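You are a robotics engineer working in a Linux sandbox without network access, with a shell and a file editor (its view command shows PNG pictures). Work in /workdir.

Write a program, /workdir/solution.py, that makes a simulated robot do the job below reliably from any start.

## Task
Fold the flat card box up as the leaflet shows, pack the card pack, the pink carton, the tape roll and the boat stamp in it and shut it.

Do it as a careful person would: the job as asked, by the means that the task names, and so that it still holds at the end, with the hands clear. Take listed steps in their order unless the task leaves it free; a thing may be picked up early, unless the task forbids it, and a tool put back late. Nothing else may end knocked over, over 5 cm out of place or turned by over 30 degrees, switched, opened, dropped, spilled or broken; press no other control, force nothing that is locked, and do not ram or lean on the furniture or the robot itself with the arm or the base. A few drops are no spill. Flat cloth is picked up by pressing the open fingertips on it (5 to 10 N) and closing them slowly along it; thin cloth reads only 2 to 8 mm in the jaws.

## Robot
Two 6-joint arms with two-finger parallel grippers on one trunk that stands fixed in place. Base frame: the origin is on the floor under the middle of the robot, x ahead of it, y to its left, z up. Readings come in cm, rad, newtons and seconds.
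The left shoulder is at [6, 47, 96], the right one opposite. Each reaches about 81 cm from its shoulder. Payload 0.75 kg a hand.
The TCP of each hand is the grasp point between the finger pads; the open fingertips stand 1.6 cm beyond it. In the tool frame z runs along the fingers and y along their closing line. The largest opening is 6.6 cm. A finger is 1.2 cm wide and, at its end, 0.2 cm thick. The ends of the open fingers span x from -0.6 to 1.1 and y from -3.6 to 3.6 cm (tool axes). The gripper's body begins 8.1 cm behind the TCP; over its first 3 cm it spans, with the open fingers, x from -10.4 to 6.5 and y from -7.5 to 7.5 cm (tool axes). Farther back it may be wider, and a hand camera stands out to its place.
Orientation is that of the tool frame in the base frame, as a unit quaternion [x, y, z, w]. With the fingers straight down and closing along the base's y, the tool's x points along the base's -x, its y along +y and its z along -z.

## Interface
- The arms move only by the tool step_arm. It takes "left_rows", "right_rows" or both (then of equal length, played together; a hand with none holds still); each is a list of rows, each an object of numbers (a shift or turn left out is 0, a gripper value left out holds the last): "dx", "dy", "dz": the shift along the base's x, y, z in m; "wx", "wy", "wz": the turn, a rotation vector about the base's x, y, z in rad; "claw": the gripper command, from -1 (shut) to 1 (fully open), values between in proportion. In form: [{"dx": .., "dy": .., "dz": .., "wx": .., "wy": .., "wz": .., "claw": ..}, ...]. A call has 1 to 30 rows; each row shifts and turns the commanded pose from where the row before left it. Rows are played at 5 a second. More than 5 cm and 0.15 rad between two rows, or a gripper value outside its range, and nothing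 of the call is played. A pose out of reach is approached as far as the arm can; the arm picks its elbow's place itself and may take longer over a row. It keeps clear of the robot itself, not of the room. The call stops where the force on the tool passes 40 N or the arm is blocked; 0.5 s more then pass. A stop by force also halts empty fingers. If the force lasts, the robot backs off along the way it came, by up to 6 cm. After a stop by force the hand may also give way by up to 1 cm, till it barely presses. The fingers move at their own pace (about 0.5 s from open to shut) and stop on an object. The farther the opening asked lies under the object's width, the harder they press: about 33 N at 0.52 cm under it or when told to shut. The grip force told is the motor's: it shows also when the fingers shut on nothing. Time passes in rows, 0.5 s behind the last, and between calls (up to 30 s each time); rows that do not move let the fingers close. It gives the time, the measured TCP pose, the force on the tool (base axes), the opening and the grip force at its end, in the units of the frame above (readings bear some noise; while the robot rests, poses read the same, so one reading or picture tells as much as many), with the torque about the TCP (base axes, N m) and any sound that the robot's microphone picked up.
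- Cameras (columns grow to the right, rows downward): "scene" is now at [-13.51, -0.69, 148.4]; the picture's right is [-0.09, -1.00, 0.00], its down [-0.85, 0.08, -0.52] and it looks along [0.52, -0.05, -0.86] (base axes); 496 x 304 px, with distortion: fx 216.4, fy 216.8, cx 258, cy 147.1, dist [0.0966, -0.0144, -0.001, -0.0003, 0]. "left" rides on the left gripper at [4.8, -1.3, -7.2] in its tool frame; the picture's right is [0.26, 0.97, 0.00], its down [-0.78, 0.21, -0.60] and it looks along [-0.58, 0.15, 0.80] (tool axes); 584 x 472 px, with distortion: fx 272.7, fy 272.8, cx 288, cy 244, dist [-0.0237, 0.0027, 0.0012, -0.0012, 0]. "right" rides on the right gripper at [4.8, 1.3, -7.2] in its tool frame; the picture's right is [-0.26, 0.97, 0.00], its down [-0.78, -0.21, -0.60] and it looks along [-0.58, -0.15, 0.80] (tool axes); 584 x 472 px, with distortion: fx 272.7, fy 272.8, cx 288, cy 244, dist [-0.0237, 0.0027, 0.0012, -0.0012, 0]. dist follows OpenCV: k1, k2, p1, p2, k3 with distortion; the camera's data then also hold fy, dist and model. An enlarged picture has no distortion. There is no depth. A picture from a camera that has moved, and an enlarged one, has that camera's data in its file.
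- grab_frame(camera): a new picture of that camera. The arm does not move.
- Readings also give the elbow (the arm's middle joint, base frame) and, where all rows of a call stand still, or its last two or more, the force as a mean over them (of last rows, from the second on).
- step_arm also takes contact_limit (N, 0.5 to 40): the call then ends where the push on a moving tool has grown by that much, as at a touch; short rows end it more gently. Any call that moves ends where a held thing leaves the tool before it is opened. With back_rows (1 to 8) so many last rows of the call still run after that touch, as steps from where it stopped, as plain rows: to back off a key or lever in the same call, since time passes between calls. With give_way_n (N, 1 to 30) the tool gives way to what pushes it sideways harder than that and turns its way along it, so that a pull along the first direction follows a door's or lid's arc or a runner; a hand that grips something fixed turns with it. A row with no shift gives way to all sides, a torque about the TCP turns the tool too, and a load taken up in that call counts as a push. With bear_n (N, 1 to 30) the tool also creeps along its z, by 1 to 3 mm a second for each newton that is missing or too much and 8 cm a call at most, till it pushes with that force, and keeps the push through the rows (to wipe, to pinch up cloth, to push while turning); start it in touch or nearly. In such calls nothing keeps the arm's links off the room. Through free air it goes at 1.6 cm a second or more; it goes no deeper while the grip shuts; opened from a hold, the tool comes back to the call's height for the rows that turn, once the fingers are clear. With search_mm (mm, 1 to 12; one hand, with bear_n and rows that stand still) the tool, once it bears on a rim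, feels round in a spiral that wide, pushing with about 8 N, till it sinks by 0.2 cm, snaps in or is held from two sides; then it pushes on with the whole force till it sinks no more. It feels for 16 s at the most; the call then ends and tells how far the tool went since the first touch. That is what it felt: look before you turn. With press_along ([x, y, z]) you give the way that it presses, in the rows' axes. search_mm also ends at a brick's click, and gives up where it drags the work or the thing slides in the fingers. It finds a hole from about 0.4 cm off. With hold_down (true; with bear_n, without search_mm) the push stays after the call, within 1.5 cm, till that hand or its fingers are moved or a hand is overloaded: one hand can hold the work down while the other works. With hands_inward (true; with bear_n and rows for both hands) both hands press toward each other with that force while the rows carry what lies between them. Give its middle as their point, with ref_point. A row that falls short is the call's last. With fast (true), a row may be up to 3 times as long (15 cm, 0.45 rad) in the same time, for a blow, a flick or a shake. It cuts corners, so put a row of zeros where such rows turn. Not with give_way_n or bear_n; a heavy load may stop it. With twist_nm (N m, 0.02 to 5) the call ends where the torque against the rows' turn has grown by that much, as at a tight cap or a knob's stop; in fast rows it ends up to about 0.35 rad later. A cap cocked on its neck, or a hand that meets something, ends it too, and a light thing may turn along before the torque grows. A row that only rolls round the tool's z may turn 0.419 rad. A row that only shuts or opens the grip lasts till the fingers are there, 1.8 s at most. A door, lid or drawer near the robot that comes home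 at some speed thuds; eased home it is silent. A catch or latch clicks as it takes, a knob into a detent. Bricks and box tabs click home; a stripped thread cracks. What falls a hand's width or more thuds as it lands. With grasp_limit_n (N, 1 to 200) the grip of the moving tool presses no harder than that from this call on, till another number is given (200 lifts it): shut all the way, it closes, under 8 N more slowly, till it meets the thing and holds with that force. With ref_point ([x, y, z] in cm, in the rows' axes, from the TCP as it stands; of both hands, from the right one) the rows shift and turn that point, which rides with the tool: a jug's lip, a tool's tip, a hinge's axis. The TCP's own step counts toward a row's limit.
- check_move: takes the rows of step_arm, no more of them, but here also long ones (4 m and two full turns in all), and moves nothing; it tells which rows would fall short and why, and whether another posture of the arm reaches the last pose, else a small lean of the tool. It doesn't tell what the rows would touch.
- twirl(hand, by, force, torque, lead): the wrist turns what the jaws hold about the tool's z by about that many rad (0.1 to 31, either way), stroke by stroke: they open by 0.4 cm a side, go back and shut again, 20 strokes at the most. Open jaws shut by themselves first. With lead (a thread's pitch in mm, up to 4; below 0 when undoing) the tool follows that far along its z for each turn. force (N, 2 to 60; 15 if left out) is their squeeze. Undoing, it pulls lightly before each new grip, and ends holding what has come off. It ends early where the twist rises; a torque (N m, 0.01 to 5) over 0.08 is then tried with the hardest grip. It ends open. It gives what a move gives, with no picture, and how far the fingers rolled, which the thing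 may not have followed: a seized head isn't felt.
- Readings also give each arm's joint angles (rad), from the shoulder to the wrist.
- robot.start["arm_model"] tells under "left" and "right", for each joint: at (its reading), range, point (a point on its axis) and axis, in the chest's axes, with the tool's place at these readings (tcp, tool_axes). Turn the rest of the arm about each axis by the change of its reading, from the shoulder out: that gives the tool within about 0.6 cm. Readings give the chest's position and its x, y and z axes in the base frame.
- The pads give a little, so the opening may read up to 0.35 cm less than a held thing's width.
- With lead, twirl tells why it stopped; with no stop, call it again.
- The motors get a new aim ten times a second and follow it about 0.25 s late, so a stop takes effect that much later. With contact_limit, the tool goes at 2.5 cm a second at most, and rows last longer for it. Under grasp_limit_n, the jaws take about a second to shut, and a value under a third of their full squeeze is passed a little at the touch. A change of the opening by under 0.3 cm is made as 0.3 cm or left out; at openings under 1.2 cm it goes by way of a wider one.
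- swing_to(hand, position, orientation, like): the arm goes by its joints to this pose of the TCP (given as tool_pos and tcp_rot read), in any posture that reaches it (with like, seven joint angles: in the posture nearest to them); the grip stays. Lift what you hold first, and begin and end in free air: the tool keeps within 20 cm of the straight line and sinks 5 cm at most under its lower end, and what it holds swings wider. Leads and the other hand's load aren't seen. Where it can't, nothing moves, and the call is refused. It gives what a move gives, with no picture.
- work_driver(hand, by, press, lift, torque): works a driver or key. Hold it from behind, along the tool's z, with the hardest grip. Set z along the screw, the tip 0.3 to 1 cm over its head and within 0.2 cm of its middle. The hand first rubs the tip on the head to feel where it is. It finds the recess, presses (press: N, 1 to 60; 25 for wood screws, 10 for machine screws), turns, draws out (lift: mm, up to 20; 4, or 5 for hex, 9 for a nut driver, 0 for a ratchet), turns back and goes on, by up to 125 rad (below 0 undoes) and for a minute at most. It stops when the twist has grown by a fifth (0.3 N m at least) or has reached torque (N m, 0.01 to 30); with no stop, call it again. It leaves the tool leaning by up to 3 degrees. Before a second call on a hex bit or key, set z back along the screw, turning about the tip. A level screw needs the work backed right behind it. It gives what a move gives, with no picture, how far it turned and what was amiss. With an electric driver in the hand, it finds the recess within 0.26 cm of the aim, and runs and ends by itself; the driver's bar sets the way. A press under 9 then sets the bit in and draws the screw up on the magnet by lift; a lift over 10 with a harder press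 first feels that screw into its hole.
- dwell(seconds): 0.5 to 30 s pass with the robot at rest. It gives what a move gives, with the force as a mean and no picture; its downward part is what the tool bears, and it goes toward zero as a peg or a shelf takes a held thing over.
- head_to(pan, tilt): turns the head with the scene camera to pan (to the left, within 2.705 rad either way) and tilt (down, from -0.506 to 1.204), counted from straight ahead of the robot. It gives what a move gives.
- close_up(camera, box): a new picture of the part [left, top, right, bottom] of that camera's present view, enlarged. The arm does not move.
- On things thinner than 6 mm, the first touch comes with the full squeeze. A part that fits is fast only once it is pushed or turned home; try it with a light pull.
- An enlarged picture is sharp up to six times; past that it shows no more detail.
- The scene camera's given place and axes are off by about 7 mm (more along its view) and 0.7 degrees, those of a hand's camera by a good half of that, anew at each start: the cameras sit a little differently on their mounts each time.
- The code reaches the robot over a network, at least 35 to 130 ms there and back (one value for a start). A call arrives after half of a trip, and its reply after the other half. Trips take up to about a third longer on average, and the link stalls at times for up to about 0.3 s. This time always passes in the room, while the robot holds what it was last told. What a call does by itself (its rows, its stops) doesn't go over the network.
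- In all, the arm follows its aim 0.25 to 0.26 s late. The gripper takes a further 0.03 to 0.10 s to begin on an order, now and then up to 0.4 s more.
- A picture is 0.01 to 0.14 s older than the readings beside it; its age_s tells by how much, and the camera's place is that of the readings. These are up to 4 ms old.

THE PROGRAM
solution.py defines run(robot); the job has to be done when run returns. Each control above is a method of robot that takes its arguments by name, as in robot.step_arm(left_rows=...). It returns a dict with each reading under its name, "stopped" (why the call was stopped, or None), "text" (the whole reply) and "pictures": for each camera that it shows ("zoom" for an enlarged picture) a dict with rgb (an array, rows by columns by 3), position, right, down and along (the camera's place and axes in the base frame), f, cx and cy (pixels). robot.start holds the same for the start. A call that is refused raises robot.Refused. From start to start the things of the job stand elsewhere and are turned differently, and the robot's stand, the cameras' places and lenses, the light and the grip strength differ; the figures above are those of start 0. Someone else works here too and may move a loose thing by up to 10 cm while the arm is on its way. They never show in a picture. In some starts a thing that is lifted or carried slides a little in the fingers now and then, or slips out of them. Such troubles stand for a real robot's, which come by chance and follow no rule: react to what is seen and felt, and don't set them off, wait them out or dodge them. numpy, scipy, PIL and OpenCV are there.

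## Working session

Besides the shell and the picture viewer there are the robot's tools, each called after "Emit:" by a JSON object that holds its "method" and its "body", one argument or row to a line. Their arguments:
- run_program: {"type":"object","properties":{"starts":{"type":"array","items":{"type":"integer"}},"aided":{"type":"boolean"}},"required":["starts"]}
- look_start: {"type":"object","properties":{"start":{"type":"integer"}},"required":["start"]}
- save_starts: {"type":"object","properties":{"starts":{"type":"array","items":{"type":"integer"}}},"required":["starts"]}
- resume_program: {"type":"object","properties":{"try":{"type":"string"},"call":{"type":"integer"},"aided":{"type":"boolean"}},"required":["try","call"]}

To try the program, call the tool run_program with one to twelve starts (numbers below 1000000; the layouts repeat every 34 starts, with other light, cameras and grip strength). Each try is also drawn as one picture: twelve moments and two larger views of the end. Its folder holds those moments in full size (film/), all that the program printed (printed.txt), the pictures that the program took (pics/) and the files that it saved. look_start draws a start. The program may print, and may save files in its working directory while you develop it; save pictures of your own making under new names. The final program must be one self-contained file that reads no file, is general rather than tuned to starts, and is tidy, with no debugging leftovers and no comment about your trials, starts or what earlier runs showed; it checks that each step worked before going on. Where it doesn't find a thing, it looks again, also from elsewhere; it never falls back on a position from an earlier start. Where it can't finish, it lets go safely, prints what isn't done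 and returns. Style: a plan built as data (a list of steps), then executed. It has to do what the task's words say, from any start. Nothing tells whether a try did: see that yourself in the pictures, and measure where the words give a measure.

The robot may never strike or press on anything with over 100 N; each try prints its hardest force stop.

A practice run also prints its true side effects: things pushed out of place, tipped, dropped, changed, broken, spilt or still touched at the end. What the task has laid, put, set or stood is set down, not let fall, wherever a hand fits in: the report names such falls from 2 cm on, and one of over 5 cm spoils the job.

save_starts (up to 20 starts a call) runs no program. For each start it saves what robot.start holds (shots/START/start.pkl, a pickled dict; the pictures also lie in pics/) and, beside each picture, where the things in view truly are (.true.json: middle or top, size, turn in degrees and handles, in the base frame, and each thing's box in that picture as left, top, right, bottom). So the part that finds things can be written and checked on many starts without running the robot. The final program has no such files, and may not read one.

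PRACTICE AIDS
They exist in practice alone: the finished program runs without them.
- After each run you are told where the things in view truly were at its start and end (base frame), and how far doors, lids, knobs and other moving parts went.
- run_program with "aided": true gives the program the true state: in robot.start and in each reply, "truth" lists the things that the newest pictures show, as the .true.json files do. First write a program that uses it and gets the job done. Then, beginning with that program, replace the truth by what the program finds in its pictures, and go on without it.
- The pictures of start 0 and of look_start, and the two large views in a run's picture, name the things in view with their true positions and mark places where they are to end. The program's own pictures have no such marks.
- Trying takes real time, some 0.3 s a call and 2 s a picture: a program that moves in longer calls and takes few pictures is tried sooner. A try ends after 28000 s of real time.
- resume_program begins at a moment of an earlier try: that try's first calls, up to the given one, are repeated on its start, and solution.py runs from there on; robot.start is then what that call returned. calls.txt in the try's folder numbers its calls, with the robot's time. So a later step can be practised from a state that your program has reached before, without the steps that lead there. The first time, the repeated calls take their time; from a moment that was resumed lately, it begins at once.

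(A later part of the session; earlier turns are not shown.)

Emit:
{"method": "run_program", "body": {
  "starts": [204,205,207,209,212,214,217,221,225,228,231,234]
}}

```text
start 204: the program ran to its end; ended at 2018 s after 1085 calls; force stops 0; side effects: none; picture: runs/092_start204/film.png
truly, at the start (base frame, cm): flat card box middle [35.0, 12.6, 74.1], turned -33.0 degrees; card pack middle [58.3, -3.3, 75.7], turned -46.0 degrees; flat card box inside top [35.1, 12.7, 74.3], turned -33.0 degrees; pink carton middle [64.1, -10.2, 75.7], turned -57.0 degrees; tape roll middle [50.7, -9.1, 75.7], turned 130.0 degrees; boat stamp middle [56.2, -15.6, 75.7], turned -40.0 degrees; flat card box back wall middle [39.7, 20.0, 74.1], turned to -0.0 degrees (shut 90.0, open 0.0); flat card box right back ear middle [48.8, 14.1, 74.1], turned to 0.0 degrees (shut 90.0, open 0.0); flat card box right side middle [44.1, 6.7, 74.1], turned to 0.0 degrees (shut 90.0, open 0.0); flat card box lid middle [44.2, 27.0, 74.1], turned to -0.0 degrees (shut 90.0, open 0.0); flat card box left back ear middle [30.6, 25.8, 74.1], turned to 0.0 degrees (shut 90.0, open 0.0); flat card box left side middle [25.9, 18.4, 74.1], turned to 0.0 degrees (shut 90.0, open 0.0); flat card box front wall middle [30.2, 5.1, 74.1], turned to -0.0 degrees (shut 90.0, open 0.0); flat card box right lid wing middle [52.6, 22.0, 74.1], turned to 0.0 degrees (shut 90.0, open 0.0); flat card box left lid wing middle [36.1, 32.5, 74.1], turned to 0.0 degrees (shut 90.0, open 0.0); flat card box wall top middle [28.9, 3.0, 74.1], turned to -0.0 degrees (shut 90.0, open 0.0)
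truly, at the end (base frame, cm): flat card box middle [34.0, 0.5, 74.1], turned -13.0 degrees; flat card box inside top [34.1, 0.7, 74.3], turned -13.0 degrees; flat card box wall top middle [32.7, -5.7, 78.5], turned to 85.2 degrees (shut 90.0, open 0.0); flat card box front wall middle [32.6, -6.0, 76.3], turned to 89.3 degrees (shut 90.0, open 0.0); flat card box inner wall middle [32.7, -5.3, 76.4], turned to 93.8 degrees (shut 90.0, open 0.0); flat card box left front ear middle [26.9, -4.4, 76.3], turned to 89.5 degrees (shut 90.0, open 0.0); flat card box lid flap middle [32.8, -4.9, 76.1], turned to 84.5 degrees (shut 90.0, open 0.0); striped hand towel middle [29.0, 66.1, 75.7], its own corners [[32.5, 55.5, 74.3], [21.1, 64.1, 74.1], [29.4, 71.5, 79.1], [36.8, 68.2, 74.1]], 36% lying open; flat card box back wall middle [35.5, 7.1, 76.3], turned to 87.8 degrees (shut 90.0, open 0.0); card box leaflet middle [64.9, 41.2, 87.3], turned -55.0 degrees; flat card box lid middle [34.2, 1.2, 78.1], turned to 95.2 degrees (shut 90.0, open 0.0); flat card box left lid wing middle [26.2, 2.7, 76.5], turned to 93.1 degrees (shut 90.0, open 0.0); flat card box left side middle [25.6, 2.4, 76.3], turned to 89.7 degrees (shut 90.0, open 0.0); flat card box right side middle [42.5, -1.4, 76.3], turned to 89.7 degrees (shut 90.0, open 0.0); flat card box right lid wing middle [42.0, -0.8, 76.5], turned to 93.7 degrees (shut 90.0, open 0.0); goods board middle [56.5, -9.6, 74.4], turned -53.0 degrees
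truly, parts that move: flat card box back wall turns from 90 (shut) to 0 (open) degrees: -0 at the start, -0 to 90.6 on the way, 87.8 at the end; flat card box right back ear turns from 90 (shut) to 0 (open) degrees: 0 at the start, -78.9 to 172 on the way, 89.4 at the end; flat card box right side turns from 90 (shut) to 0 (open) degrees: 0 at the start, 0 to 161.7 on the way, 89.7 at the end; flat card box lid turns from 90 (shut) to 0 (open) degrees: -0 at the start, -7.1 to 95.2 on the way, 95.2 at the end; flat card box left back ear turns from 90 (shut) to 0 (open) degrees: 0 at the start, -78.8 to 172 on the way, 90.4 at the end; flat card box left side turns from 90 (shut) to 0 (open) degrees: 0 at the start, -0.1 to 161.3 on the way, 89.7 at the end; flat card box front wall turns from 90 (shut) to 0 (open) degrees: -0 at the start, -3.2 to 91 on the way, 89.3 at the end; flat card box right lid wing turns from 90 (shut) to 0 (open) degrees: 0 at the start, 0 to 172 on the way, 93.7 at the end
The box is folded, packed and shut.

start 205: the program ran to its end; ended at 2101 s after 1130 calls; force stops 0; side effects: none; picture: runs/092_start205/film.png
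truly, at the start (base frame, cm): flat card box middle [37.4, 11.7, 74.1], turned -44.0 degrees; card pack middle [59.2, -4.0, 75.7], turned -43.0 degrees; flat card box inside top [37.5, 11.8, 74.3], turned -44.0 degrees; pink carton middle [65.4, -10.5, 75.7], turned -54.0 degrees; tape roll middle [52.0, -10.2, 75.7], turned 133.0 degrees; boat stamp middle [57.8, -16.4, 75.7], turned -37.0 degrees; flat card box back wall middle [43.6, 18.0, 74.1], turned to -0.0 degrees (shut 90.0, open 0.0); flat card box left side middle [29.7, 19.3, 74.1], turned to 0.0 degrees (shut 90.0, open 0.0); flat card box left back ear middle [35.8, 25.5, 74.1], turned to 0.0 degrees (shut 90.0, open 0.0); flat card box front wall middle [31.3, 5.4, 74.1], turned to -0.0 degrees (shut 90.0, open 0.0); flat card box right side middle [45.2, 4.2, 74.1], turned to 0.0 degrees (shut 90.0, open 0.0); flat card box lid middle [49.4, 24.0, 74.1], turned to -0.0 degrees (shut 90.0, open 0.0); flat card box right back ear middle [51.3, 10.5, 74.1], turned to 0.0 degrees (shut 90.0, open 0.0); flat card box wall top middle [29.5, 3.6, 74.1], turned to -0.0 degrees (shut 90.0, open 0.0); flat card box left front ear middle [23.4, 12.8, 74.1], turned to -0.0 degrees (shut 90.0, open 0.0); flat card box left lid wing middle [42.5, 31.0, 74.1], turned to 0.0 degrees (shut 90.0, open 0.0)
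truly, at the end (base frame, cm): flat card box middle [33.0, 2.1, 74.1], turned -22.0 degrees; flat card box inside top [33.0, 2.3, 74.3], turned -22.0 degrees; flat card box wall top middle [30.6, -3.8, 78.5], turned to 83.6 degrees (shut 90.0, open 0.0); flat card box back wall middle [35.5, 8.4, 76.3], turned to 87.3 degrees (shut 90.0, open 0.0); flat card box front wall middle [30.4, -4.1, 76.3], turned to 89.3 degrees (shut 90.0, open 0.0); striped hand towel middle [29.0, 66.1, 75.7], its own corners [[32.5, 55.5, 74.3], [21.1, 64.1, 74.1], [29.4, 71.5, 79.1], [36.8, 68.2, 74.1]], 36% lying open; flat card box inner wall middle [30.7, -3.4, 76.4], turned to 95.4 degrees (shut 90.0, open 0.0); flat card box lid flap middle [30.9, -3.0, 76.2], turned to 84.6 degrees (shut 90.0, open 0.0); flat card box left lid wing middle [25.7, 5.6, 76.6], turned to 95.2 degrees (shut 90.0, open 0.0); flat card box left side middle [24.9, 5.4, 76.3], turned to 89.7 degrees (shut 90.0, open 0.0); flat card box left front ear middle [25.1, -1.5, 76.3], turned to 89.5 degrees (shut 90.0, open 0.0); flat card box lid middle [33.2, 2.7, 78.2], turned to 95.0 degrees (shut 90.0, open 0.0); flat card box right side middle [41.0, -1.2, 76.3], turned to 89.7 degrees (shut 90.0, open 0.0); flat card box right lid wing middle [40.6, -0.5, 76.6], turned to 94.7 degrees (shut 90.0, open 0.0); card box leaflet middle [68.4, 41.3, 87.3], turned -41.0 degrees; goods board middle [57.9, -10.0, 74.4], turned -45.0 degrees
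truly, parts that move: flat card box back wall turns from 90 (shut) to 0 (open) degrees: -0 at the start, -0.5 to 90.6 on the way, 87.3 at the end; flat card box left side turns from 90 (shut) to 0 (open) degrees: 0 at the start, -0.1 to 161.4 on the way, 89.7 at the end; flat card box left back ear turns from 90 (shut) to 0 (open) degrees: 0 at the start, -78.8 to 172.1 on the way, 90.1 at the end; flat card box front wall turns from 90 (shut) to 0 (open) degrees: -0 at the start, -4.1 to 90.9 on the way, 89.3 at the end; flat card box right side turns from 90 (shut) to 0 (open) degrees: 0 at the start, 0 to 161.8 on the way, 89.7 at the end; flat card box lid turns from 90 (shut) to 0 (open) degrees: -0 at the start, -10.1 to 95 on the way, 95 at the end; flat card box right back ear turns from 90 (shut) to 0 (open) degrees: 0 at the start, -78.9 to 172.1 on the way, 89.3 at the end; flat card box wall top turns from 90 (shut) to 0 (open) degrees: -0 at the start, -1.3 to 98.6 on the way, 83.6 at the end
The box is folded, packed and shut.

start 207: the program ran to its end; ended at 2074 s after 1059 calls; force stops 0; side effects: none; picture: runs/092_start207/film.png
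truly, at the start (base frame, cm): flat card box middle [37.2, 11.5, 74.1], turned -45.0 degrees; card pack middle [58.1, -3.0, 75.7], turned -45.0 degrees; flat card box inside top [37.3, 11.6, 74.3], turned -45.0 degrees; pink carton middle [64.0, -9.8, 75.7], turned -56.0 degrees; tape roll middle [50.6, -8.8, 75.7], turned 131.0 degrees; boat stamp middle [56.2, -15.3, 75.7], turned -39.0 degrees; flat card box front wall middle [31.0, 5.2, 74.1], turned to -0.0 degrees (shut 90.0, open 0.0); flat card box wall top middle [29.2, 3.5, 74.1], turned to -0.0 degrees (shut 90.0, open 0.0); flat card box left side middle [29.6, 19.1, 74.1], turned to 0.0 degrees (shut 90.0, open 0.0); flat card box left front ear middle [23.2, 12.7, 74.1], turned to -0.0 degrees (shut 90.0, open 0.0); flat card box inner wall middle [27.5, 1.7, 74.1], turned to 0.0 degrees (shut 90.0, open 0.0); flat card box back wall middle [43.5, 17.7, 74.1], turned to -0.0 degrees (shut 90.0, open 0.0); flat card box right side middle [44.9, 3.8, 74.1], turned to 0.0 degrees (shut 90.0, open 0.0); flat card box right front ear middle [38.5, -2.6, 74.1], turned to -0.0 degrees (shut 90.0, open 0.0); flat card box left back ear middle [35.8, 25.3, 74.1], turned to 0.0 degrees (shut 90.0, open 0.0); flat card box right back ear middle [51.0, 10.0, 74.1], turned to 0.0 degrees (shut 90.0, open 0.0)
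truly, at the end (base frame, cm): flat card box middle [34.1, 1.6, 74.1], turned -8.0 degrees; flat card box inside top [34.1, 1.8, 74.3], turned -8.0 degrees; flat card box wall top middle [33.1, -4.6, 78.5], turned to 84.3 degrees (shut 90.0, open 0.0); flat card box front wall middle [33.1, -5.0, 76.3], turned to 89.3 degrees (shut 90.0, open 0.0); flat card box inner wall middle [33.2, -4.3, 76.4], turned to 94.7 degrees (shut 90.0, open 0.0); flat card box left front ear middle [27.3, -3.8, 76.3], turned to 89.5 degrees (shut 90.0, open 0.0); striped hand towel middle [29.0, 66.1, 75.7], its own corners [[32.5, 55.5, 74.3], [21.1, 64.1, 74.1], [29.4, 71.5, 79.1], [36.8, 68.2, 74.1]], 36% lying open; flat card box back wall middle [35.0, 8.3, 76.3], turned to 87.4 degrees (shut 90.0, open 0.0); flat card box lid flap middle [33.3, -3.8, 76.2], turned to 84.5 degrees (shut 90.0, open 0.0); card box leaflet middle [63.6, 41.8, 87.3], turned -51.0 degrees; flat card box left lid wing middle [26.2, 3.3, 76.6], turned to 95.5 degrees (shut 90.0, open 0.0); flat card box lid middle [34.2, 2.3, 78.2], turned to 95.1 degrees (shut 90.0, open 0.0); flat card box left side middle [25.5, 2.9, 76.3], turned to 89.7 degrees (shut 90.0, open 0.0); flat card box right side middle [42.6, 0.4, 76.3], turned to 89.7 degrees (shut 90.0, open 0.0); flat card box right lid wing middle [42.1, 1.0, 76.6], turned to 96.5 degrees (shut 90.0, open 0.0); goods board middle [56.0, -9.2, 74.4], turned -47.0 degrees
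truly, parts that move: flat card box front wall turns from 90 (shut) to 0 (open) degrees: -0 at the start, -3.8 to 90.9 on the way, 89.3 at the end; flat card box wall top turns from 90 (shut) to 0 (open) degrees: -0 at the start, -1.7 to 98.5 on the way, 84.3 at the end; flat card box left side turns from 90 (shut) to 0 (open) degrees: 0 at the start, -0.1 to 161.1 on the way, 89.7 at the end; flat card box left front ear turns from 90 (shut) to 0 (open) degrees: -0 at the start, -78.9 to 172 on the way, 89.5 at the end; flat card box inner wall turns from 90 (shut) to 0 (open) degrees: 0 at the start, -1.3 to 108.6 on the way, 94.7 at the end; flat card box back wall turns from 90 (shut) to 0 (open) degrees: -0 at the start, -0.5 to 90.7 on the way, 87.4 at the end; flat card box right side turns from 90 (shut) to 0 (open) degrees: 0 at the start, 0 to 161.8 on the way, 89.7 at the end; flat card box right front ear turns from 90 (shut) to 0 (open) degrees: -0 at the start, -78.9 to 172 on the way, 89.5 at the end
The box is folded, packed and shut.

start 209: the program ran to its end; ended at 417 s after 151 calls; force stops 0; side effects: none; picture: runs/092_start209/film.png
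truly, at the start (base frame, cm): flat card box middle [37.8, 10.8, 74.1], turned -38.0 degrees; card pack middle [57.1, -4.1, 75.7], turned -25.0 degrees; flat card box inside top [37.9, 10.9, 74.3], turned -38.0 degrees; pink carton middle [65.0, -8.5, 75.7], turned -36.0 degrees; tape roll middle [52.1, -12.2, 75.7], turned 151.0 degrees; boat stamp middle [59.5, -16.3, 75.7], turned -19.0 degrees; flat card box back wall middle [43.2, 17.8, 74.1], turned to -0.0 degrees (shut 90.0, open 0.0); flat card box left back ear middle [34.6, 24.3, 74.1], turned to 0.0 degrees (shut 90.0, open 0.0); flat card box left side middle [29.2, 17.4, 74.1], turned to 0.0 degrees (shut 90.0, open 0.0); flat card box lid middle [48.3, 24.3, 74.1], turned to -0.0 degrees (shut 90.0, open 0.0); flat card box front wall middle [32.4, 3.8, 74.1], turned to -0.0 degrees (shut 90.0, open 0.0); flat card box right back ear middle [51.7, 11.1, 74.1], turned to 0.0 degrees (shut 90.0, open 0.0); flat card box right side middle [46.3, 4.2, 74.1], turned to 0.0 degrees (shut 90.0, open 0.0); flat card box left lid wing middle [40.7, 30.6, 74.1], turned to 0.0 degrees (shut 90.0, open 0.0); flat card box left front ear middle [23.7, 10.3, 74.1], turned to -0.0 degrees (shut 90.0, open 0.0); flat card box wall top middle [30.8, 1.9, 74.1], turned to -0.0 degrees (shut 90.0, open 0.0)
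truly, at the end (base frame, cm): flat card box middle [37.8, 10.8, 74.1], turned -38.0 degrees; card pack middle [57.1, -4.1, 75.7], turned -25.0 degrees; flat card box inside top [37.9, 10.9, 74.3], turned -38.0 degrees; pink carton middle [65.0, -8.5, 75.7], turned -36.0 degrees; tape roll middle [52.1, -12.2, 75.7], turned 151.0 degrees; boat stamp middle [59.5, -16.3, 75.7], turned -19.0 degrees; flat card box left lid wing middle [40.7, 30.6, 74.1], turned to 0.0 degrees (shut 90.0, open 0.0); flat card box left back ear middle [34.6, 24.3, 74.1], turned to 0.0 degrees (shut 90.0, open 0.0); flat card box left side middle [29.2, 17.4, 74.1], turned to 0.0 degrees (shut 90.0, open 0.0); flat card box lid middle [48.3, 24.3, 74.1], turned to -0.0 degrees (shut 90.0, open 0.0); flat card box back wall middle [43.2, 17.8, 74.1], turned to -0.0 degrees (shut 90.0, open 0.0); flat card box lid flap middle [53.1, 30.5, 74.1], turned to 0.0 degrees (shut 90.0, open 0.0); flat card box left front ear middle [23.7, 10.3, 74.1], turned to -0.0 degrees (shut 90.0, open 0.0); striped hand towel middle [29.0, 66.1, 75.7], its own corners [[32.5, 55.5, 74.3], [21.1, 64.1, 74.1], [29.4, 71.5, 79.1], [36.8, 68.2, 74.1]], 36% lying open; card box leaflet middle [65.5, 38.2, 87.3], turned -44.0 degrees; flat card box right lid wing middle [56.2, 18.5, 74.1], turned to 0.0 degrees (shut 90.0, open 0.0)
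truly, parts that move: flat card box back wall turns from 90 (shut) to 0 (open) degrees: -0 at the start, -0 to -0 on the way, -0 at the end; flat card box left back ear turns from 90 (shut) to 0 (open) degrees: 0 at the start, 0 to 0 on the way, 0 at the end; flat card box left side turns from 90 (shut) to 0 (open) degrees: 0 at the start, 0 to 0 on the way, 0 at the end; flat card box lid turns from 90 (shut) to 0 (open) degrees: -0 at the start, -0 to -0 on the way, -0 at the end; flat card box front wall turns from 90 (shut) to 0 (open) degrees: -0 at the start, -0 to -0 on the way, -0 at the end; flat card box right back ear turns from 90 (shut) to 0 (open) degrees: 0 at the start, 0 to 0 on the way, 0 at the end; flat card box right side turns from 90 (shut) to 0 (open) degrees: 0 at the start, 0 to 0 on the way, 0 at the end; flat card box left lid wing turns from 90 (shut) to 0 (open) degrees: 0 at the start, 0 to 0 on the way, 0 at the end
Letting go: the pictures of the flat box don't agree.
Letting go: the pictures of the flat box don't agree.
Letting go: the pictures of the flat box don't agree.
Not done: draw the board with the goods out of the way; lift the right side; lift the left side; stand up the right side; stand up the left side; fold in the right front ear; fold in the left back ear; fold in the left front ear; fold in the right back ear; square up the left side; crease the front wall's top; lift the front wall; stand up the front wall; roll the front wall and lock its tabs; raise the back wall; bend the left lid wing; bend the right lid wing; crease the left lid wing; crease the right lid wing; bend the lid flap; draw the board with the goods nearer; pack the card pack; pack the pink carton; pack the tape roll; pack the boat stamp; set the goods clear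 of the lid; shut the lid; press the lid home

start 212: the program ran to its end; ended at 2199 s after 1149 calls; force stops 0; side effects: none; picture: runs/092_start212/film.png
truly, at the start (base frame, cm): flat card box middle [36.8, 10.5, 74.1], turned -38.0 degrees; card pack middle [58.7, -2.2, 75.7], turned -54.0 degrees; flat card box inside top [36.9, 10.6, 74.3], turned -38.0 degrees; pink carton middle [63.5, -9.8, 75.7], turned -65.0 degrees; tape roll middle [50.4, -6.8, 75.7], turned 122.0 degrees; boat stamp middle [54.9, -14.0, 75.7], turned -48.0 degrees; flat card box left side middle [28.2, 17.1, 74.1], turned to 0.0 degrees (shut 90.0, open 0.0); flat card box front wall middle [31.3, 3.5, 74.1], turned to -0.0 degrees (shut 90.0, open 0.0); flat card box wall top middle [29.8, 1.5, 74.1], turned to -0.0 degrees (shut 90.0, open 0.0); flat card box back wall middle [42.2, 17.4, 74.1], turned to -0.0 degrees (shut 90.0, open 0.0); flat card box left front ear middle [22.7, 10.0, 74.1], turned to -0.0 degrees (shut 90.0, open 0.0); flat card box left back ear middle [33.6, 24.0, 74.1], turned to 0.0 degrees (shut 90.0, open 0.0); flat card box inner wall middle [28.3, -0.4, 74.1], turned to 0.0 degrees (shut 90.0, open 0.0); flat card box right side middle [45.3, 3.8, 74.1], turned to 0.0 degrees (shut 90.0, open 0.0); flat card box right front ear middle [39.7, -3.3, 74.1], turned to -0.0 degrees (shut 90.0, open 0.0); flat card box right back ear middle [50.7, 10.7, 74.1], turned to 0.0 degrees (shut 90.0, open 0.0)
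truly, at the end (base frame, cm): flat card box middle [34.2, -0.3, 74.1], turned -10.0 degrees; flat card box inside top [34.3, -0.1, 74.3], turned -10.0 degrees; flat card box wall top middle [33.1, -6.5, 78.5], turned to 84.9 degrees (shut 90.0, open 0.0); flat card box front wall middle [33.1, -6.8, 76.3], turned to 89.3 degrees (shut 90.0, open 0.0); flat card box inner wall middle [33.2, -6.1, 76.4], turned to 94.1 degrees (shut 90.0, open 0.0); flat card box left front ear middle [27.3, -5.5, 76.3], turned to 89.5 degrees (shut 90.0, open 0.0); flat card box lid flap middle [33.3, -5.7, 76.2], turned to 84.5 degrees (shut 90.0, open 0.0); striped hand towel middle [29.0, 66.1, 75.7], its own corners [[32.5, 55.5, 74.3], [21.1, 64.1, 74.1], [29.4, 71.5, 79.1], [36.8, 68.2, 74.1]], 36% lying open; flat card box back wall middle [35.4, 6.4, 76.3], turned to 87.6 degrees (shut 90.0, open 0.0); flat card box lid middle [34.3, 0.4, 78.2], turned to 95.1 degrees (shut 90.0, open 0.0); flat card box left side middle [25.7, 1.2, 76.3], turned to 89.7 degrees (shut 90.0, open 0.0); flat card box right side middle [42.8, -1.8, 76.3], turned to 89.7 degrees (shut 90.0, open 0.0); flat card box left lid wing middle [26.4, 1.6, 76.6], turned to 94.8 degrees (shut 90.0, open 0.0); flat card box right lid wing middle [42.2, -1.2, 76.6], turned to 96.3 degrees (shut 90.0, open 0.0); card box leaflet middle [68.0, 40.6, 87.3], turned -42.0 degrees; goods board middle [55.9, -9.1, 74.4], turned -55.0 degrees
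truly, parts that move: flat card box left side turns from 90 (shut) to 0 (open) degrees: 0 at the start, -0.1 to 161.3 on the way, 89.7 at the end; flat card box front wall turns from 90 (shut) to 0 (open) degrees: -0 at the start, -1.6 to 90.7 on the way, 89.3 at the end; flat card box wall top turns from 90 (shut) to 0 (open) degrees: -0 at the start, -1.1 to 98.4 on the way, 84.9 at the end; flat card box back wall turns from 90 (shut) to 0 (open) degrees: -0 at the start, -0.2 to 90.7 on the way, 87.6 at the end; flat card box left front ear turns from 90 (shut) to 0 (open) degrees: -0 at the start, -103.7 to 172 on the way, 89.5 at the end; flat card box left back ear turns from 90 (shut) to 0 (open) degrees: 0 at the start, -78.8 to 172 on the way, 91.2 at the end; flat card box inner wall turns from 90 (shut) to 0 (open) degrees: 0 at the start, -1.3 to 109.5 on the way, 94.1 at the end; flat card box right side turns from 90 (shut) to 0 (open) degrees: 0 at the start, 0 to 161.9 on the way, 89.7 at the end
The box is folded, packed and shut.

start 214: the program ran to its end; ended at 2231 s after 1201 calls; force stops 0; side effects: pink carton was let fall 2 cm into its place; picture: runs/092_start214/film.png
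truly, at the start (base frame, cm): flat card box middle [29.2, 25.7, 74.1], turned -50.0 degrees; card pack middle [51.8, 7.4, 75.7], turned -57.0 degrees; flat card box inside top [29.3, 25.8, 74.3], turned -50.0 degrees; pink carton middle [56.2, -0.4, 75.7], turned -68.0 degrees; tape roll middle [43.2, 3.2, 75.7], turned 119.0 degrees; boat stamp middle [47.4, -4.2, 75.7], turned -51.0 degrees; goods board middle [49.1, 1.9, 74.4], turned -61.0 degrees; flat card box right front ear middle [29.2, 11.6, 74.1], turned to -0.0 degrees (shut 90.0, open 0.0); flat card box right side middle [36.2, 17.4, 74.1], turned to 0.0 degrees (shut 90.0, open 0.0); flat card box right back ear middle [42.8, 23.1, 74.1], turned to 0.0 degrees (shut 90.0, open 0.0); flat card box back wall middle [35.9, 31.3, 74.1], turned to -0.0 degrees (shut 90.0, open 0.0); flat card box front wall middle [22.4, 20.0, 74.1], turned to -0.0 degrees (shut 90.0, open 0.0); flat card box wall top middle [20.5, 18.4, 74.1], turned to -0.0 degrees (shut 90.0, open 0.0); flat card box right lid wing middle [48.8, 29.4, 74.1], turned to 0.0 degrees (shut 90.0, open 0.0); flat card box lid middle [42.3, 36.7, 74.1], turned to -0.0 degrees (shut 90.0, open 0.0); flat card box left side middle [22.2, 33.9, 74.1], turned to 0.0 degrees (shut 90.0, open 0.0)
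truly, at the end (base frame, cm): flat card box middle [41.2, 22.6, 74.1], turned -10.0 degrees; flat card box left back ear middle [36.1, 29.9, 76.3], turned to 89.3 degrees (shut 90.0, open 0.0); flat card box left lid wing middle [33.3, 24.4, 76.7], turned to 94.8 degrees (shut 90.0, open 0.0); flat card box left side middle [32.7, 24.0, 76.3], turned to 89.7 degrees (shut 90.0, open 0.0); flat card box back wall middle [42.3, 29.2, 76.3], turned to 87.2 degrees (shut 90.0, open 0.0); flat card box lid middle [41.3, 23.3, 78.3], turned to 94.2 degrees (shut 90.0, open 0.0); flat card box left front ear middle [34.3, 17.3, 76.3], turned to 89.5 degrees (shut 90.0, open 0.0); flat card box wall top middle [40.1, 16.3, 78.5], turned to 82.8 degrees (shut 90.0, open 0.0); flat card box lid flap middle [40.3, 17.1, 76.4], turned to 85.3 degrees (shut 90.0, open 0.0); flat card box inner wall middle [40.2, 16.7, 76.4], turned to 96.2 degrees (shut 90.0, open 0.0); flat card box front wall middle [40.1, 16.0, 76.3], turned to 89.4 degrees (shut 90.0, open 0.0); flat card box right lid wing middle [49.2, 21.7, 76.7], turned to 95.1 degrees (shut 90.0, open 0.0); flat card box right side middle [49.7, 21.1, 76.3], turned to 89.6 degrees (shut 90.0, open 0.0); card box leaflet middle [56.3, 57.3, 87.3], turned -55.0 degrees
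truly, parts that move: flat card box right front ear turns from 90 (shut) to 0 (open) degrees: -0 at the start, -72.3 to 172.1 on the way, 89.5 at the end; flat card box right side turns from 90 (shut) to 0 (open) degrees: 0 at the start, 0 to 161.2 on the way, 89.6 at the end; flat card box right back ear turns from 90 (shut) to 0 (open) degrees: 0 at the start, -78.9 to 172 on the way, 89.3 at the end; flat card box back wall turns from 90 (shut) to 0 (open) degrees: -0 at the start, -0.2 to 90.7 on the way, 87.2 at the end; flat card box front wall turns from 90 (shut) to 0 (open) degrees: -0 at the start, -0.3 to 90.8 on the way, 89.4 at the end; flat card box wall top turns from 90 (shut) to 0 (open) degrees: -0 at the start, -2.8 to 98.5 on the way, 82.8 at the end; flat card box right lid wing turns from 90 (shut) to 0 (open) degrees: 0 at the start, 0 to 172 on the way, 95.1 at the end; flat card box lid turns from 90 (shut) to 0 (open) degrees: -0 at the start, -9 to 94.2 on the way, 94.2 at the end
The box is folded, packed and shut.

start 217: the program ran to its end; ended at 2144 s after 1167 calls; force stops 0; side effects: none; picture: runs/092_start217/film.png
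truly, at the start (base frame, cm): flat card box middle [36.5, 12.7, 74.1], turned -48.0 degrees; card pack middle [59.6, -3.9, 75.7], turned -53.0 degrees; flat card box inside top [36.6, 12.8, 74.3], turned -48.0 degrees; pink carton middle [64.5, -11.4, 75.7], turned -64.0 degrees; tape roll middle [51.4, -8.7, 75.7], turned 123.0 degrees; boat stamp middle [56.0, -15.8, 75.7], turned -47.0 degrees; flat card box back wall middle [43.1, 18.6, 74.1], turned to -0.0 degrees (shut 90.0, open 0.0); flat card box left back ear middle [35.8, 26.6, 74.1], turned to 0.0 degrees (shut 90.0, open 0.0); flat card box left side middle [29.3, 20.8, 74.1], turned to 0.0 degrees (shut 90.0, open 0.0); flat card box lid middle [49.2, 24.2, 74.1], turned to -0.0 degrees (shut 90.0, open 0.0); flat card box left lid wing middle [42.9, 31.7, 74.1], turned to 0.0 degrees (shut 90.0, open 0.0); flat card box front wall middle [29.9, 6.8, 74.1], turned to -0.0 degrees (shut 90.0, open 0.0); flat card box left front ear middle [22.6, 14.7, 74.1], turned to -0.0 degrees (shut 90.0, open 0.0); flat card box right back ear middle [50.2, 10.6, 74.1], turned to 0.0 degrees (shut 90.0, open 0.0); flat card box right side middle [43.7, 4.7, 74.1], turned to 0.0 degrees (shut 90.0, open 0.0); flat card box wall top middle [28.1, 5.2, 74.1], turned to -0.0 degrees (shut 90.0, open 0.0)
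truly, at the end (base frame, cm): flat card box middle [35.0, 1.1, 74.1], turned -14.0 degrees; flat card box inside top [35.0, 1.3, 74.3], turned -14.0 degrees; flat card box wall top middle [33.4, -5.1, 78.5], turned to 84.8 degrees (shut 90.0, open 0.0); flat card box front wall middle [33.4, -5.4, 76.3], turned to 89.3 degrees (shut 90.0, open 0.0); flat card box inner wall middle [33.5, -4.7, 76.4], turned to 94.2 degrees (shut 90.0, open 0.0); striped hand towel middle [29.0, 66.1, 75.7], its own corners [[32.5, 55.5, 74.3], [21.1, 64.1, 74.1], [29.4, 71.5, 79.1], [36.8, 68.2, 74.1]], 36% lying open; flat card box lid flap middle [33.6, -4.2, 76.1], turned to 83.9 degrees (shut 90.0, open 0.0); flat card box left front ear middle [27.7, -3.6, 76.3], turned to 89.5 degrees (shut 90.0, open 0.0); flat card box back wall middle [36.6, 7.7, 76.3], turned to 87.3 degrees (shut 90.0, open 0.0); card box leaflet middle [63.9, 41.7, 87.3], turned -42.0 degrees; flat card box left lid wing middle [27.3, 3.6, 76.5], turned to 94.4 degrees (shut 90.0, open 0.0); flat card box left side middle [26.6, 3.2, 76.3], turned to 89.7 degrees (shut 90.0, open 0.0); flat card box lid middle [35.2, 1.8, 78.1], turned to 95.7 degrees (shut 90.0, open 0.0); flat card box right side middle [43.4, -1.0, 76.3], turned to 89.8 degrees (shut 90.0, open 0.0); flat card box right lid wing middle [42.9, -0.3, 76.5], turned to 96.9 degrees (shut 90.0, open 0.0); goods board middle [57.3, -9.8, 74.4], turned -60.0 degrees
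truly, parts that move: flat card box back wall turns from 90 (shut) to 0 (open) degrees: -0 at the start, -0.2 to 90.6 on the way, 87.3 at the end; flat card box left back ear turns from 90 (shut) to 0 (open) degrees: 0 at the start, -78.9 to 172 on the way, 89.6 at the end; flat card box left side turns from 90 (shut) to 0 (open) degrees: 0 at the start, -0.1 to 161.3 on the way, 89.7 at the end; flat card box lid turns from 90 (shut) to 0 (open) degrees: -0 at the start, -5.8 to 95.8 on the way, 95.7 at the end; flat card box left lid wing turns from 90 (shut) to 0 (open) degrees: 0 at the start, 0 to 172 on the way, 94.4 at the end; flat card box front wall turns from 90 (shut) to 0 (open) degrees: -0 at the start, -1.6 to 90.9 on the way, 89.3 at the end; flat card box left front ear turns from 90 (shut) to 0 (open) degrees: -0 at the start, -78.8 to 172 on the way, 89.5 at the end; flat card box right back ear turns from 90 (shut) to 0 (open) degrees: 0 at the start, -78.8 to 172 on the way, 89.3 at the end
The box is folded, packed and shut.

start 221: the program ran to its end; ended at 2009 s after 1081 calls; force stops 0; side effects: none; picture: runs/092_start221/film.png
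truly, at the start (base frame, cm): flat card box middle [33.8, 13.9, 74.1], turned -49.0 degrees; card pack middle [58.1, -4.9, 75.7], turned -44.0 degrees; flat card box inside top [33.9, 14.0, 74.3], turned -49.0 degrees; pink carton middle [64.1, -11.6, 75.7], turned -55.0 degrees; tape roll middle [50.7, -10.9, 75.7], turned 132.0 degrees; boat stamp middle [56.4, -17.2, 75.7], turned -38.0 degrees; flat card box back wall middle [40.4, 19.7, 74.1], turned to -0.0 degrees (shut 90.0, open 0.0); flat card box left back ear middle [33.2, 27.8, 74.1], turned to 0.0 degrees (shut 90.0, open 0.0); flat card box left side middle [26.6, 22.0, 74.1], turned to 0.0 degrees (shut 90.0, open 0.0); flat card box lid middle [46.6, 25.2, 74.1], turned to -0.0 degrees (shut 90.0, open 0.0); flat card box left lid wing middle [40.4, 32.8, 74.1], turned to 0.0 degrees (shut 90.0, open 0.0); flat card box right back ear middle [47.5, 11.6, 74.1], turned to 0.0 degrees (shut 90.0, open 0.0); flat card box right side middle [40.9, 5.8, 74.1], turned to 0.0 degrees (shut 90.0, open 0.0); flat card box front wall middle [27.2, 8.1, 74.1], turned to -0.0 degrees (shut 90.0, open 0.0); flat card box right lid wing middle [53.3, 18.0, 74.1], turned to 0.0 degrees (shut 90.0, open 0.0); flat card box wall top middle [25.3, 6.4, 74.1], turned to -0.0 degrees (shut 90.0, open 0.0)
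truly, at the end (base frame, cm): flat card box middle [33.9, 0.1, 74.1], turned -16.0 degrees; flat card box inside top [34.0, 0.3, 74.3], turned -16.0 degrees; flat card box wall top middle [32.1, -6.0, 78.5], turned to 83.5 degrees (shut 90.0, open 0.0); flat card box front wall middle [32.1, -6.3, 76.3], turned to 89.3 degrees (shut 90.0, open 0.0); flat card box inner wall middle [32.3, -5.6, 76.4], turned to 95.5 degrees (shut 90.0, open 0.0); flat card box lid flap middle [32.4, -5.2, 76.3], turned to 84.7 degrees (shut 90.0, open 0.0); flat card box left front ear middle [26.4, -4.3, 76.3], turned to 89.5 degrees (shut 90.0, open 0.0); striped hand towel middle [29.0, 66.1, 75.7], its own corners [[32.5, 55.5, 74.3], [21.1, 64.1, 74.1], [29.4, 71.5, 79.1], [36.8, 68.2, 74.1]], 36% lying open; flat card box back wall middle [35.9, 6.6, 76.3], turned to 87.3 degrees (shut 90.0, open 0.0); flat card box lid middle [34.1, 0.8, 78.2], turned to 94.9 degrees (shut 90.0, open 0.0); card box leaflet middle [66.1, 41.3, 87.3], turned -52.0 degrees; flat card box left lid wing middle [26.4, 2.8, 76.6], turned to 96.6 degrees (shut 90.0, open 0.0); flat card box right side middle [42.3, -2.3, 76.3], turned to 89.7 degrees (shut 90.0, open 0.0); flat card box right lid wing middle [41.8, -1.7, 76.6], turned to 96.1 degrees (shut 90.0, open 0.0); flat card box left side middle [25.6, 2.6, 76.3], turned to 89.7 degrees (shut 90.0, open 0.0); goods board middle [56.8, -10.9, 74.4], turned -45.0 degrees
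truly, parts that move: flat card box back wall turns from 90 (shut) to 0 (open) degrees: -0 at the start, -0.1 to 90.7 on the way, 87.3 at the end; flat card box left back ear turns from 90 (shut) to 0 (open) degrees: 0 at the start, -78.9 to 172.1 on the way, 90.4 at the end; flat card box left side turns from 90 (shut) to 0 (open) degrees: 0 at the start, 0 to 161.3 on the way, 89.7 at the end; flat card box lid turns from 90 (shut) to 0 (open) degrees: -0 at the start, -9.4 to 94.9 on the way, 94.9 at the end; flat card box left lid wing turns from 90 (shut) to 0 (open) degrees: 0 at the start, 0 to 172 on the way, 96.6 at the end; flat card box right back ear turns from 90 (shut) to 0 (open) degrees: 0 at the start, -78.9 to 172 on the way, 89.4 at the end; flat card box right side turns from 90 (shut) to 0 (open) degrees: 0 at the start, 0 to 161.8 on the way, 89.7 at the end; flat card box front wall turns from 90 (shut) to 0 (open) degrees: -0 at the start, -1 to 90.9 on the way, 89.3 at the end
The box is folded, packed and shut.

start 225: the program ran to its end; ended at 2001 s after 1055 calls; force stops 0; side effects: none; picture: runs/092_start225/film.png
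truly, at the start (base frame, cm): flat card box middle [36.4, 12.9, 74.1], turned -41.0 degrees; card pack middle [59.3, -2.1, 75.7], turned -57.0 degrees; flat card box inside top [36.5, 13.0, 74.3], turned -41.0 degrees; pink carton middle [63.7, -9.9, 75.7], turned -68.0 degrees; tape roll middle [50.8, -6.3, 75.7], turned 119.0 degrees; boat stamp middle [54.9, -13.7, 75.7], turned -51.0 degrees; flat card box front wall middle [30.7, 6.2, 74.1], turned to -0.0 degrees (shut 90.0, open 0.0); flat card box left side middle [28.2, 20.0, 74.1], turned to 0.0 degrees (shut 90.0, open 0.0); flat card box wall top middle [29.0, 4.3, 74.1], turned to -0.0 degrees (shut 90.0, open 0.0); flat card box left front ear middle [22.3, 13.1, 74.1], turned to -0.0 degrees (shut 90.0, open 0.0); flat card box inner wall middle [27.5, 2.5, 74.1], turned to 0.0 degrees (shut 90.0, open 0.0); flat card box back wall middle [42.2, 19.6, 74.1], turned to -0.0 degrees (shut 90.0, open 0.0); flat card box right side middle [44.6, 5.9, 74.1], turned to 0.0 degrees (shut 90.0, open 0.0); flat card box left back ear middle [33.9, 26.6, 74.1], turned to 0.0 degrees (shut 90.0, open 0.0); flat card box right front ear middle [38.7, -1.0, 74.1], turned to -0.0 degrees (shut 90.0, open 0.0); flat card box right back ear middle [50.3, 12.5, 74.1], turned to 0.0 degrees (shut 90.0, open 0.0)
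truly, at the end (base frame, cm): flat card box middle [35.1, 1.3, 74.1], turned -9.0 degrees; flat card box inside top [35.1, 1.5, 74.3], turned -9.0 degrees; flat card box wall top middle [34.0, -5.0, 78.5], turned to 85.9 degrees (shut 90.0, open 0.0); flat card box front wall middle [34.0, -5.3, 76.3], turned to 89.4 degrees (shut 90.0, open 0.0); flat card box inner wall middle [34.1, -4.6, 76.4], turned to 94.2 degrees (shut 90.0, open 0.0); flat card box left front ear middle [28.2, -4.0, 76.3], turned to 89.5 degrees (shut 90.0, open 0.0); striped hand towel middle [29.0, 66.1, 75.7], its own corners [[32.5, 55.5, 74.3], [21.1, 64.1, 74.1], [29.4, 71.5, 79.1], [36.8, 68.2, 74.1]], 36% lying open; flat card box lid flap middle [34.2, -4.2, 76.3], turned to 83.8 degrees (shut 90.0, open 0.0); flat card box back wall middle [36.2, 8.0, 76.3], turned to 87.3 degrees (shut 90.0, open 0.0); card box leaflet middle [64.7, 44.6, 87.3], turned -45.0 degrees; flat card box left lid wing middle [27.2, 3.1, 76.6], turned to 95.4 degrees (shut 90.0, open 0.0); flat card box left side middle [26.5, 2.7, 76.3], turned to 89.7 degrees (shut 90.0, open 0.0); flat card box lid middle [35.2, 2.0, 78.2], turned to 94.6 degrees (shut 90.0, open 0.0); flat card box right side middle [43.6, -0.1, 76.3], turned to 89.7 degrees (shut 90.0, open 0.0); flat card box right lid wing middle [43.1, 0.5, 76.6], turned to 95.8 degrees (shut 90.0, open 0.0); goods board middle [56.2, -8.1, 74.4], turned -69.0 degrees
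truly, parts that move: flat card box front wall turns from 90 (shut) to 0 (open) degrees: -0 at the start, -2.1 to 90.8 on the way, 89.4 at the end; flat card box left side turns from 90 (shut) to 0 (open) degrees: 0 at the start, -0.1 to 161.1 on the way, 89.7 at the end; flat card box wall top turns from 90 (shut) to 0 (open) degrees: -0 at the start, -1.1 to 98.5 on the way, 85.9 at the end; flat card box left front ear turns from 90 (shut) to 0 (open) degrees: -0 at the start, -78.9 to 172 on the way, 89.5 at the end; flat card box inner wall turns from 90 (shut) to 0 (open) degrees: 0 at the start, -1.3 to 109.4 on the way, 94.2 at the end; flat card box back wall turns from 90 (shut) to 0 (open) degrees: -0 at the start, -0.2 to 90.7 on the way, 87.3 at the end; flat card box right side turns from 90 (shut) to 0 (open) degrees: 0 at the start, 0 to 161.7 on the way, 89.7 at the end; flat card box left back ear turns from 90 (shut) to 0 (open) degrees: 0 at the start, -78.9 to 172 on the way, 89.9 at the end
The box is folded, packed and shut.

start 228: the program ran to its end; ended at 2109 s after 1136 calls; force stops 0; side effects: none; picture: runs/092_start228/film.png
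truly, at the start (base frame, cm): flat card box middle [33.8, 13.6, 74.1], turned -44.0 degrees; card pack middle [58.9, -4.8, 75.7], turned -47.0 degrees; flat card box inside top [33.9, 13.8, 74.3], turned -44.0 degrees; pink carton middle [64.6, -11.7, 75.7], turned -58.0 degrees; tape roll middle [51.2, -10.4, 75.7], turned 129.0 degrees; boat stamp middle [56.6, -17.0, 75.7], turned -41.0 degrees; flat card box front wall middle [27.7, 7.2, 74.1], turned to -0.0 degrees (shut 90.0, open 0.0); flat card box wall top middle [26.0, 5.4, 74.1], turned to -0.0 degrees (shut 90.0, open 0.0); flat card box back wall middle [39.9, 20.0, 74.1], turned to -0.0 degrees (shut 90.0, open 0.0); flat card box right side middle [41.7, 6.2, 74.1], turned to 0.0 degrees (shut 90.0, open 0.0); flat card box left side middle [26.0, 21.1, 74.1], turned to 0.0 degrees (shut 90.0, open 0.0); flat card box inner wall middle [24.3, 3.7, 74.1], turned to 0.0 degrees (shut 90.0, open 0.0); flat card box right front ear middle [35.4, -0.4, 74.1], turned to -0.0 degrees (shut 90.0, open 0.0); flat card box left front ear middle [19.8, 14.5, 74.1], turned to -0.0 degrees (shut 90.0, open 0.0); flat card box right back ear middle [47.7, 12.5, 74.1], turned to 0.0 degrees (shut 90.0, open 0.0); flat card box left back ear middle [32.1, 27.4, 74.1], turned to 0.0 degrees (shut 90.0, open 0.0)
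truly, at the end (base frame, cm): flat card box middle [34.6, 3.4, 74.1], turned -6.0 degrees; flat card box inside top [34.6, 3.6, 74.3], turned -6.0 degrees; flat card box back wall middle [35.3, 10.2, 76.3], turned to 87.3 degrees (shut 90.0, open 0.0); striped hand towel middle [29.0, 66.1, 75.7], its own corners [[32.5, 55.5, 74.3], [21.1, 64.1, 74.1], [29.4, 71.5, 79.1], [36.8, 68.2, 74.1]], 36% lying open; flat card box wall top middle [33.9, -2.9, 78.5], turned to 85.7 degrees (shut 90.0, open 0.0); flat card box front wall middle [33.8, -3.2, 76.3], turned to 89.4 degrees (shut 90.0, open 0.0); flat card box left front ear middle [28.0, -2.2, 76.3], turned to 89.5 degrees (shut 90.0, open 0.0); flat card box inner wall middle [33.9, -2.5, 76.4], turned to 94.4 degrees (shut 90.0, open 0.0); flat card box lid flap middle [34.0, -2.1, 76.1], turned to 82.7 degrees (shut 90.0, open 0.0); flat card box left lid wing middle [26.6, 4.8, 76.5], turned to 95.6 degrees (shut 90.0, open 0.0); flat card box lid middle [34.6, 4.1, 78.1], turned to 95.5 degrees (shut 90.0, open 0.0); flat card box left side middle [26.0, 4.4, 76.3], turned to 89.7 degrees (shut 90.0, open 0.0); card box leaflet middle [65.2, 42.6, 87.3], turned -48.0 degrees; flat card box right lid wing middle [42.6, 3.1, 76.5], turned to 97.0 degrees (shut 90.0, open 0.0); flat card box right side middle [43.2, 2.5, 76.3], turned to 89.7 degrees (shut 90.0, open 0.0); goods board middle [56.6, -10.9, 74.4], turned -49.0 degrees
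truly, parts that move: flat card box front wall turns from 90 (shut) to 0 (open) degrees: -0 at the start, -2.9 to 90.8 on the way, 89.4 at the end; flat card box wall top turns from 90 (shut) to 0 (open) degrees: -0 at the start, -3.1 to 98.6 on the way, 85.7 at the end; flat card box back wall turns from 90 (shut) to 0 (open) degrees: -0 at the start, -0.5 to 90.6 on the way, 87.3 at the end; flat card box right side turns from 90 (shut) to 0 (open) degrees: 0 at the start, 0 to 161.7 on the way, 89.7 at the end; flat card box left side turns from 90 (shut) to 0 (open) degrees: 0 at the start, 0 to 161.5 on the way, 89.7 at the end; flat card box inner wall turns from 90 (shut) to 0 (open) degrees: 0 at the start, -1.4 to 109.9 on the way, 94.4 at the end; flat card box right front ear turns from 90 (shut) to 0 (open) degrees: -0 at the start, -78.8 to 172 on the way, 89.5 at the end; flat card box left front ear turns from 90 (shut) to 0 (open) degrees: -0 at the start, -78.9 to 172 on the way, 89.5 at the end
The box is folded, packed and shut.

start 231: the program ran to its end; ended at 2266 s after 1176 calls; force stops 0; side effects: none; picture: runs/092_start231/film.png
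truly, at the start (base frame, cm): flat card box middle [34.4, 14.5, 74.1], turned -21.0 degrees; card pack middle [58.3, -4.7, 75.7], turned -44.0 degrees; flat card box inside top [34.5, 14.6, 74.3], turned -21.0 degrees; pink carton middle [64.4, -11.4, 75.7], turned -55.0 degrees; tape roll middle [50.9, -10.7, 75.7], turned 132.0 degrees; boat stamp middle [56.6, -17.0, 75.7], turned -38.0 degrees; flat card box right side middle [44.5, 10.6, 74.1], turned to 0.0 degrees (shut 90.0, open 0.0); flat card box back wall middle [37.5, 22.7, 74.1], turned to -0.0 degrees (shut 90.0, open 0.0); flat card box right back ear middle [47.6, 18.8, 74.1], turned to 0.0 degrees (shut 90.0, open 0.0); flat card box front wall middle [31.3, 6.2, 74.1], turned to -0.0 degrees (shut 90.0, open 0.0); flat card box right front ear middle [41.3, 2.2, 74.1], turned to -0.0 degrees (shut 90.0, open 0.0); flat card box wall top middle [30.4, 3.9, 74.1], turned to -0.0 degrees (shut 90.0, open 0.0); flat card box left side middle [24.3, 18.3, 74.1], turned to 0.0 degrees (shut 90.0, open 0.0); flat card box inner wall middle [29.5, 1.6, 74.1], turned to 0.0 degrees (shut 90.0, open 0.0); flat card box lid middle [40.5, 30.5, 74.1], turned to -0.0 degrees (shut 90.0, open 0.0); flat card box right lid wing middle [49.7, 27.3, 74.1], turned to 0.0 degrees (shut 90.0, open 0.0)
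truly, at the end (base frame, cm): flat card box middle [34.9, 0.0, 74.1], turned -12.0 degrees; flat card box inside top [34.9, 0.1, 74.3], turned -12.0 degrees; flat card box wall top middle [33.6, -6.3, 78.5], turned to 86.8 degrees (shut 90.0, open 0.0); flat card box front wall middle [33.6, -6.6, 76.3], turned to 89.3 degrees (shut 90.0, open 0.0); flat card box inner wall middle [33.7, -5.9, 76.4], turned to 92.3 degrees (shut 90.0, open 0.0); flat card box left front ear middle [27.8, -5.1, 76.3], turned to 89.5 degrees (shut 90.0, open 0.0); flat card box lid flap middle [33.8, -5.4, 76.1], turned to 84.1 degrees (shut 90.0, open 0.0); striped hand towel middle [29.0, 66.1, 75.7], its own corners [[32.5, 55.5, 74.3], [21.1, 64.1, 74.1], [29.4, 71.5, 79.1], [36.8, 68.2, 74.1]], 36% lying open; card box leaflet middle [63.5, 42.1, 87.3], turned -45.0 degrees; flat card box back wall middle [36.3, 6.6, 76.3], turned to 87.3 degrees (shut 90.0, open 0.0); flat card box lid middle [35.1, 0.6, 78.2], turned to 95.4 degrees (shut 90.0, open 0.0); flat card box left lid wing middle [27.1, 2.1, 76.5], turned to 95.5 degrees (shut 90.0, open 0.0); flat card box left side middle [26.4, 1.7, 76.3], turned to 89.7 degrees (shut 90.0, open 0.0); flat card box right side middle [43.4, -1.8, 76.3], turned to 89.7 degrees (shut 90.0, open 0.0); flat card box right lid wing middle [42.9, -1.1, 76.5], turned to 95.7 degrees (shut 90.0, open 0.0); goods board middle [56.1, -11.5, 74.4], turned -47.0 degrees
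truly, parts that move: flat card box right side turns from 90 (shut) to 0 (open) degrees: 0 at the start, 0 to 161.8 on the way, 89.7 at the end; flat card box back wall turns from 90 (shut) to 0 (open) degrees: -0 at the start, -0.2 to 90.6 on the way, 87.3 at the end; flat card box right back ear turns from 90 (shut) to 0 (open) degrees: 0 at the start, -78.8 to 172.1 on the way, 89.4 at the end; flat card box front wall turns from 90 (shut) to 0 (open) degrees: -0 at the start, -2.6 to 90.6 on the way, 89.3 at the end; flat card box right front ear turns from 90 (shut) to 0 (open) degrees: -0 at the start, -78.9 to 172 on the way, 89.5 at the end; flat card box wall top turns from 90 (shut) to 0 (open) degrees: -0 at the start, -1.2 to 98.3 on the way, 86.8 at the end; flat card box left side turns from 90 (shut) to 0 (open) degrees: 0 at the start, -0.1 to 161.6 on the way, 89.7 at the end; flat card box inner wall turns from 90 (shut) to 0 (open) degrees: 0 at the start, -1.4 to 109.4 on the way, 92.3 at the end
The box is folded, packed and shut.

start 234: the program ran to its end; ended at 2363 s after 1246 calls; force stops 1, the hardest at 40 N; side effects: none; picture: runs/092_start234/film.png
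truly, at the start (base frame, cm): flat card box middle [27.9, 27.4, 74.1], turned -41.0 degrees; card pack middle [52.9, 6.5, 75.7], turned -70.0 degrees; flat card box inside top [28.0, 27.6, 74.3], turned -41.0 degrees; pink carton middle [55.3, -2.2, 75.7], turned -81.0 degrees; tape roll middle [43.6, 4.4, 75.7], turned 106.0 degrees; boat stamp middle [45.9, -3.8, 75.7], turned -64.0 degrees; flat card box right back ear middle [41.7, 26.9, 74.1], turned to 0.0 degrees (shut 90.0, open 0.0); flat card box back wall middle [33.7, 34.1, 74.1], turned to -0.0 degrees (shut 90.0, open 0.0); flat card box right side middle [36.0, 20.3, 74.1], turned to 0.0 degrees (shut 90.0, open 0.0); flat card box right lid wing middle [46.7, 34.1, 74.1], turned to 0.0 degrees (shut 90.0, open 0.0); flat card box lid middle [39.1, 40.3, 74.1], turned to -0.0 degrees (shut 90.0, open 0.0); flat card box left back ear middle [25.5, 41.1, 74.1], turned to 0.0 degrees (shut 90.0, open 0.0); flat card box front wall middle [22.0, 20.8, 74.1], turned to -0.0 degrees (shut 90.0, open 0.0); flat card box right front ear middle [30.0, 13.5, 74.1], turned to -0.0 degrees (shut 90.0, open 0.0); flat card box left side middle [19.7, 34.6, 74.1], turned to 0.0 degrees (shut 90.0, open 0.0); flat card box left lid wing middle [31.9, 47.0, 74.1], turned to 0.0 degrees (shut 90.0, open 0.0)
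truly, at the end (base frame, cm): flat card box middle [42.6, 21.7, 74.1], turned -13.0 degrees; flat card box inside top [42.6, 21.8, 74.3], turned -13.0 degrees; flat card box left back ear middle [37.9, 29.2, 76.3], turned to 89.3 degrees (shut 90.0, open 0.0); flat card box left lid wing middle [34.8, 23.9, 76.6], turned to 95.6 degrees (shut 90.0, open 0.0); flat card box left side middle [34.1, 23.6, 76.3], turned to 89.7 degrees (shut 90.0, open 0.0); flat card box back wall middle [44.0, 28.3, 76.3], turned to 87.3 degrees (shut 90.0, open 0.0); flat card box lid middle [42.7, 22.4, 78.2], turned to 95.4 degrees (shut 90.0, open 0.0); flat card box left front ear middle [35.4, 16.8, 76.3], turned to 89.5 degrees (shut 90.0, open 0.0); flat card box wall top middle [41.2, 15.5, 78.5], turned to 85.6 degrees (shut 90.0, open 0.0); flat card box lid flap middle [41.4, 16.3, 76.2], turned to 84.2 degrees (shut 90.0, open 0.0); flat card box inner wall middle [41.3, 15.8, 76.4], turned to 93.4 degrees (shut 90.0, open 0.0); flat card box front wall middle [41.1, 15.1, 76.3], turned to 89.3 degrees (shut 90.0, open 0.0); flat card box right lid wing middle [50.5, 20.4, 76.6], turned to 95.8 degrees (shut 90.0, open 0.0); flat card box right side middle [51.0, 19.8, 76.3], turned to 89.7 degrees (shut 90.0, open 0.0); card box leaflet middle [58.3, 58.3, 87.3], turned -40.0 degrees
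truly, parts that move: flat card box right back ear turns from 90 (shut) to 0 (open) degrees: 0 at the start, -78.3 to 172 on the way, 89.3 at the end; flat card box back wall turns from 90 (shut) to 0 (open) degrees: -0 at the start, -0.2 to 90.7 on the way, 87.3 at the end; flat card box right side turns from 90 (shut) to 0 (open) degrees: 0 at the start, 0 to 160.8 on the way, 89.7 at the end; flat card box right lid wing turns from 90 (shut) to 0 (open) degrees: 0 at the start, 0 to 172 on the way, 95.8 at the end; flat card box lid turns from 90 (shut) to 0 (open) degrees: -0 at the start, -5.9 to 95.4 on the way, 95.4 at the end; flat card box left back ear turns from 90 (shut) to 0 (open) degrees: 0 at the start, -78.9 to 172 on the way, 89.3 at the end; flat card box front wall turns from 90 (shut) to 0 (open) degrees: -0 at the start, -0.4 to 90.9 on the way, 89.3 at the end; flat card box right front ear turns from 90 (shut) to 0 (open) degrees: -0 at the start, -71.1 to 172 on the way, 89.5 at the end
Letting go: the right hand was stopped.
The box is folded, packed and shut.
```

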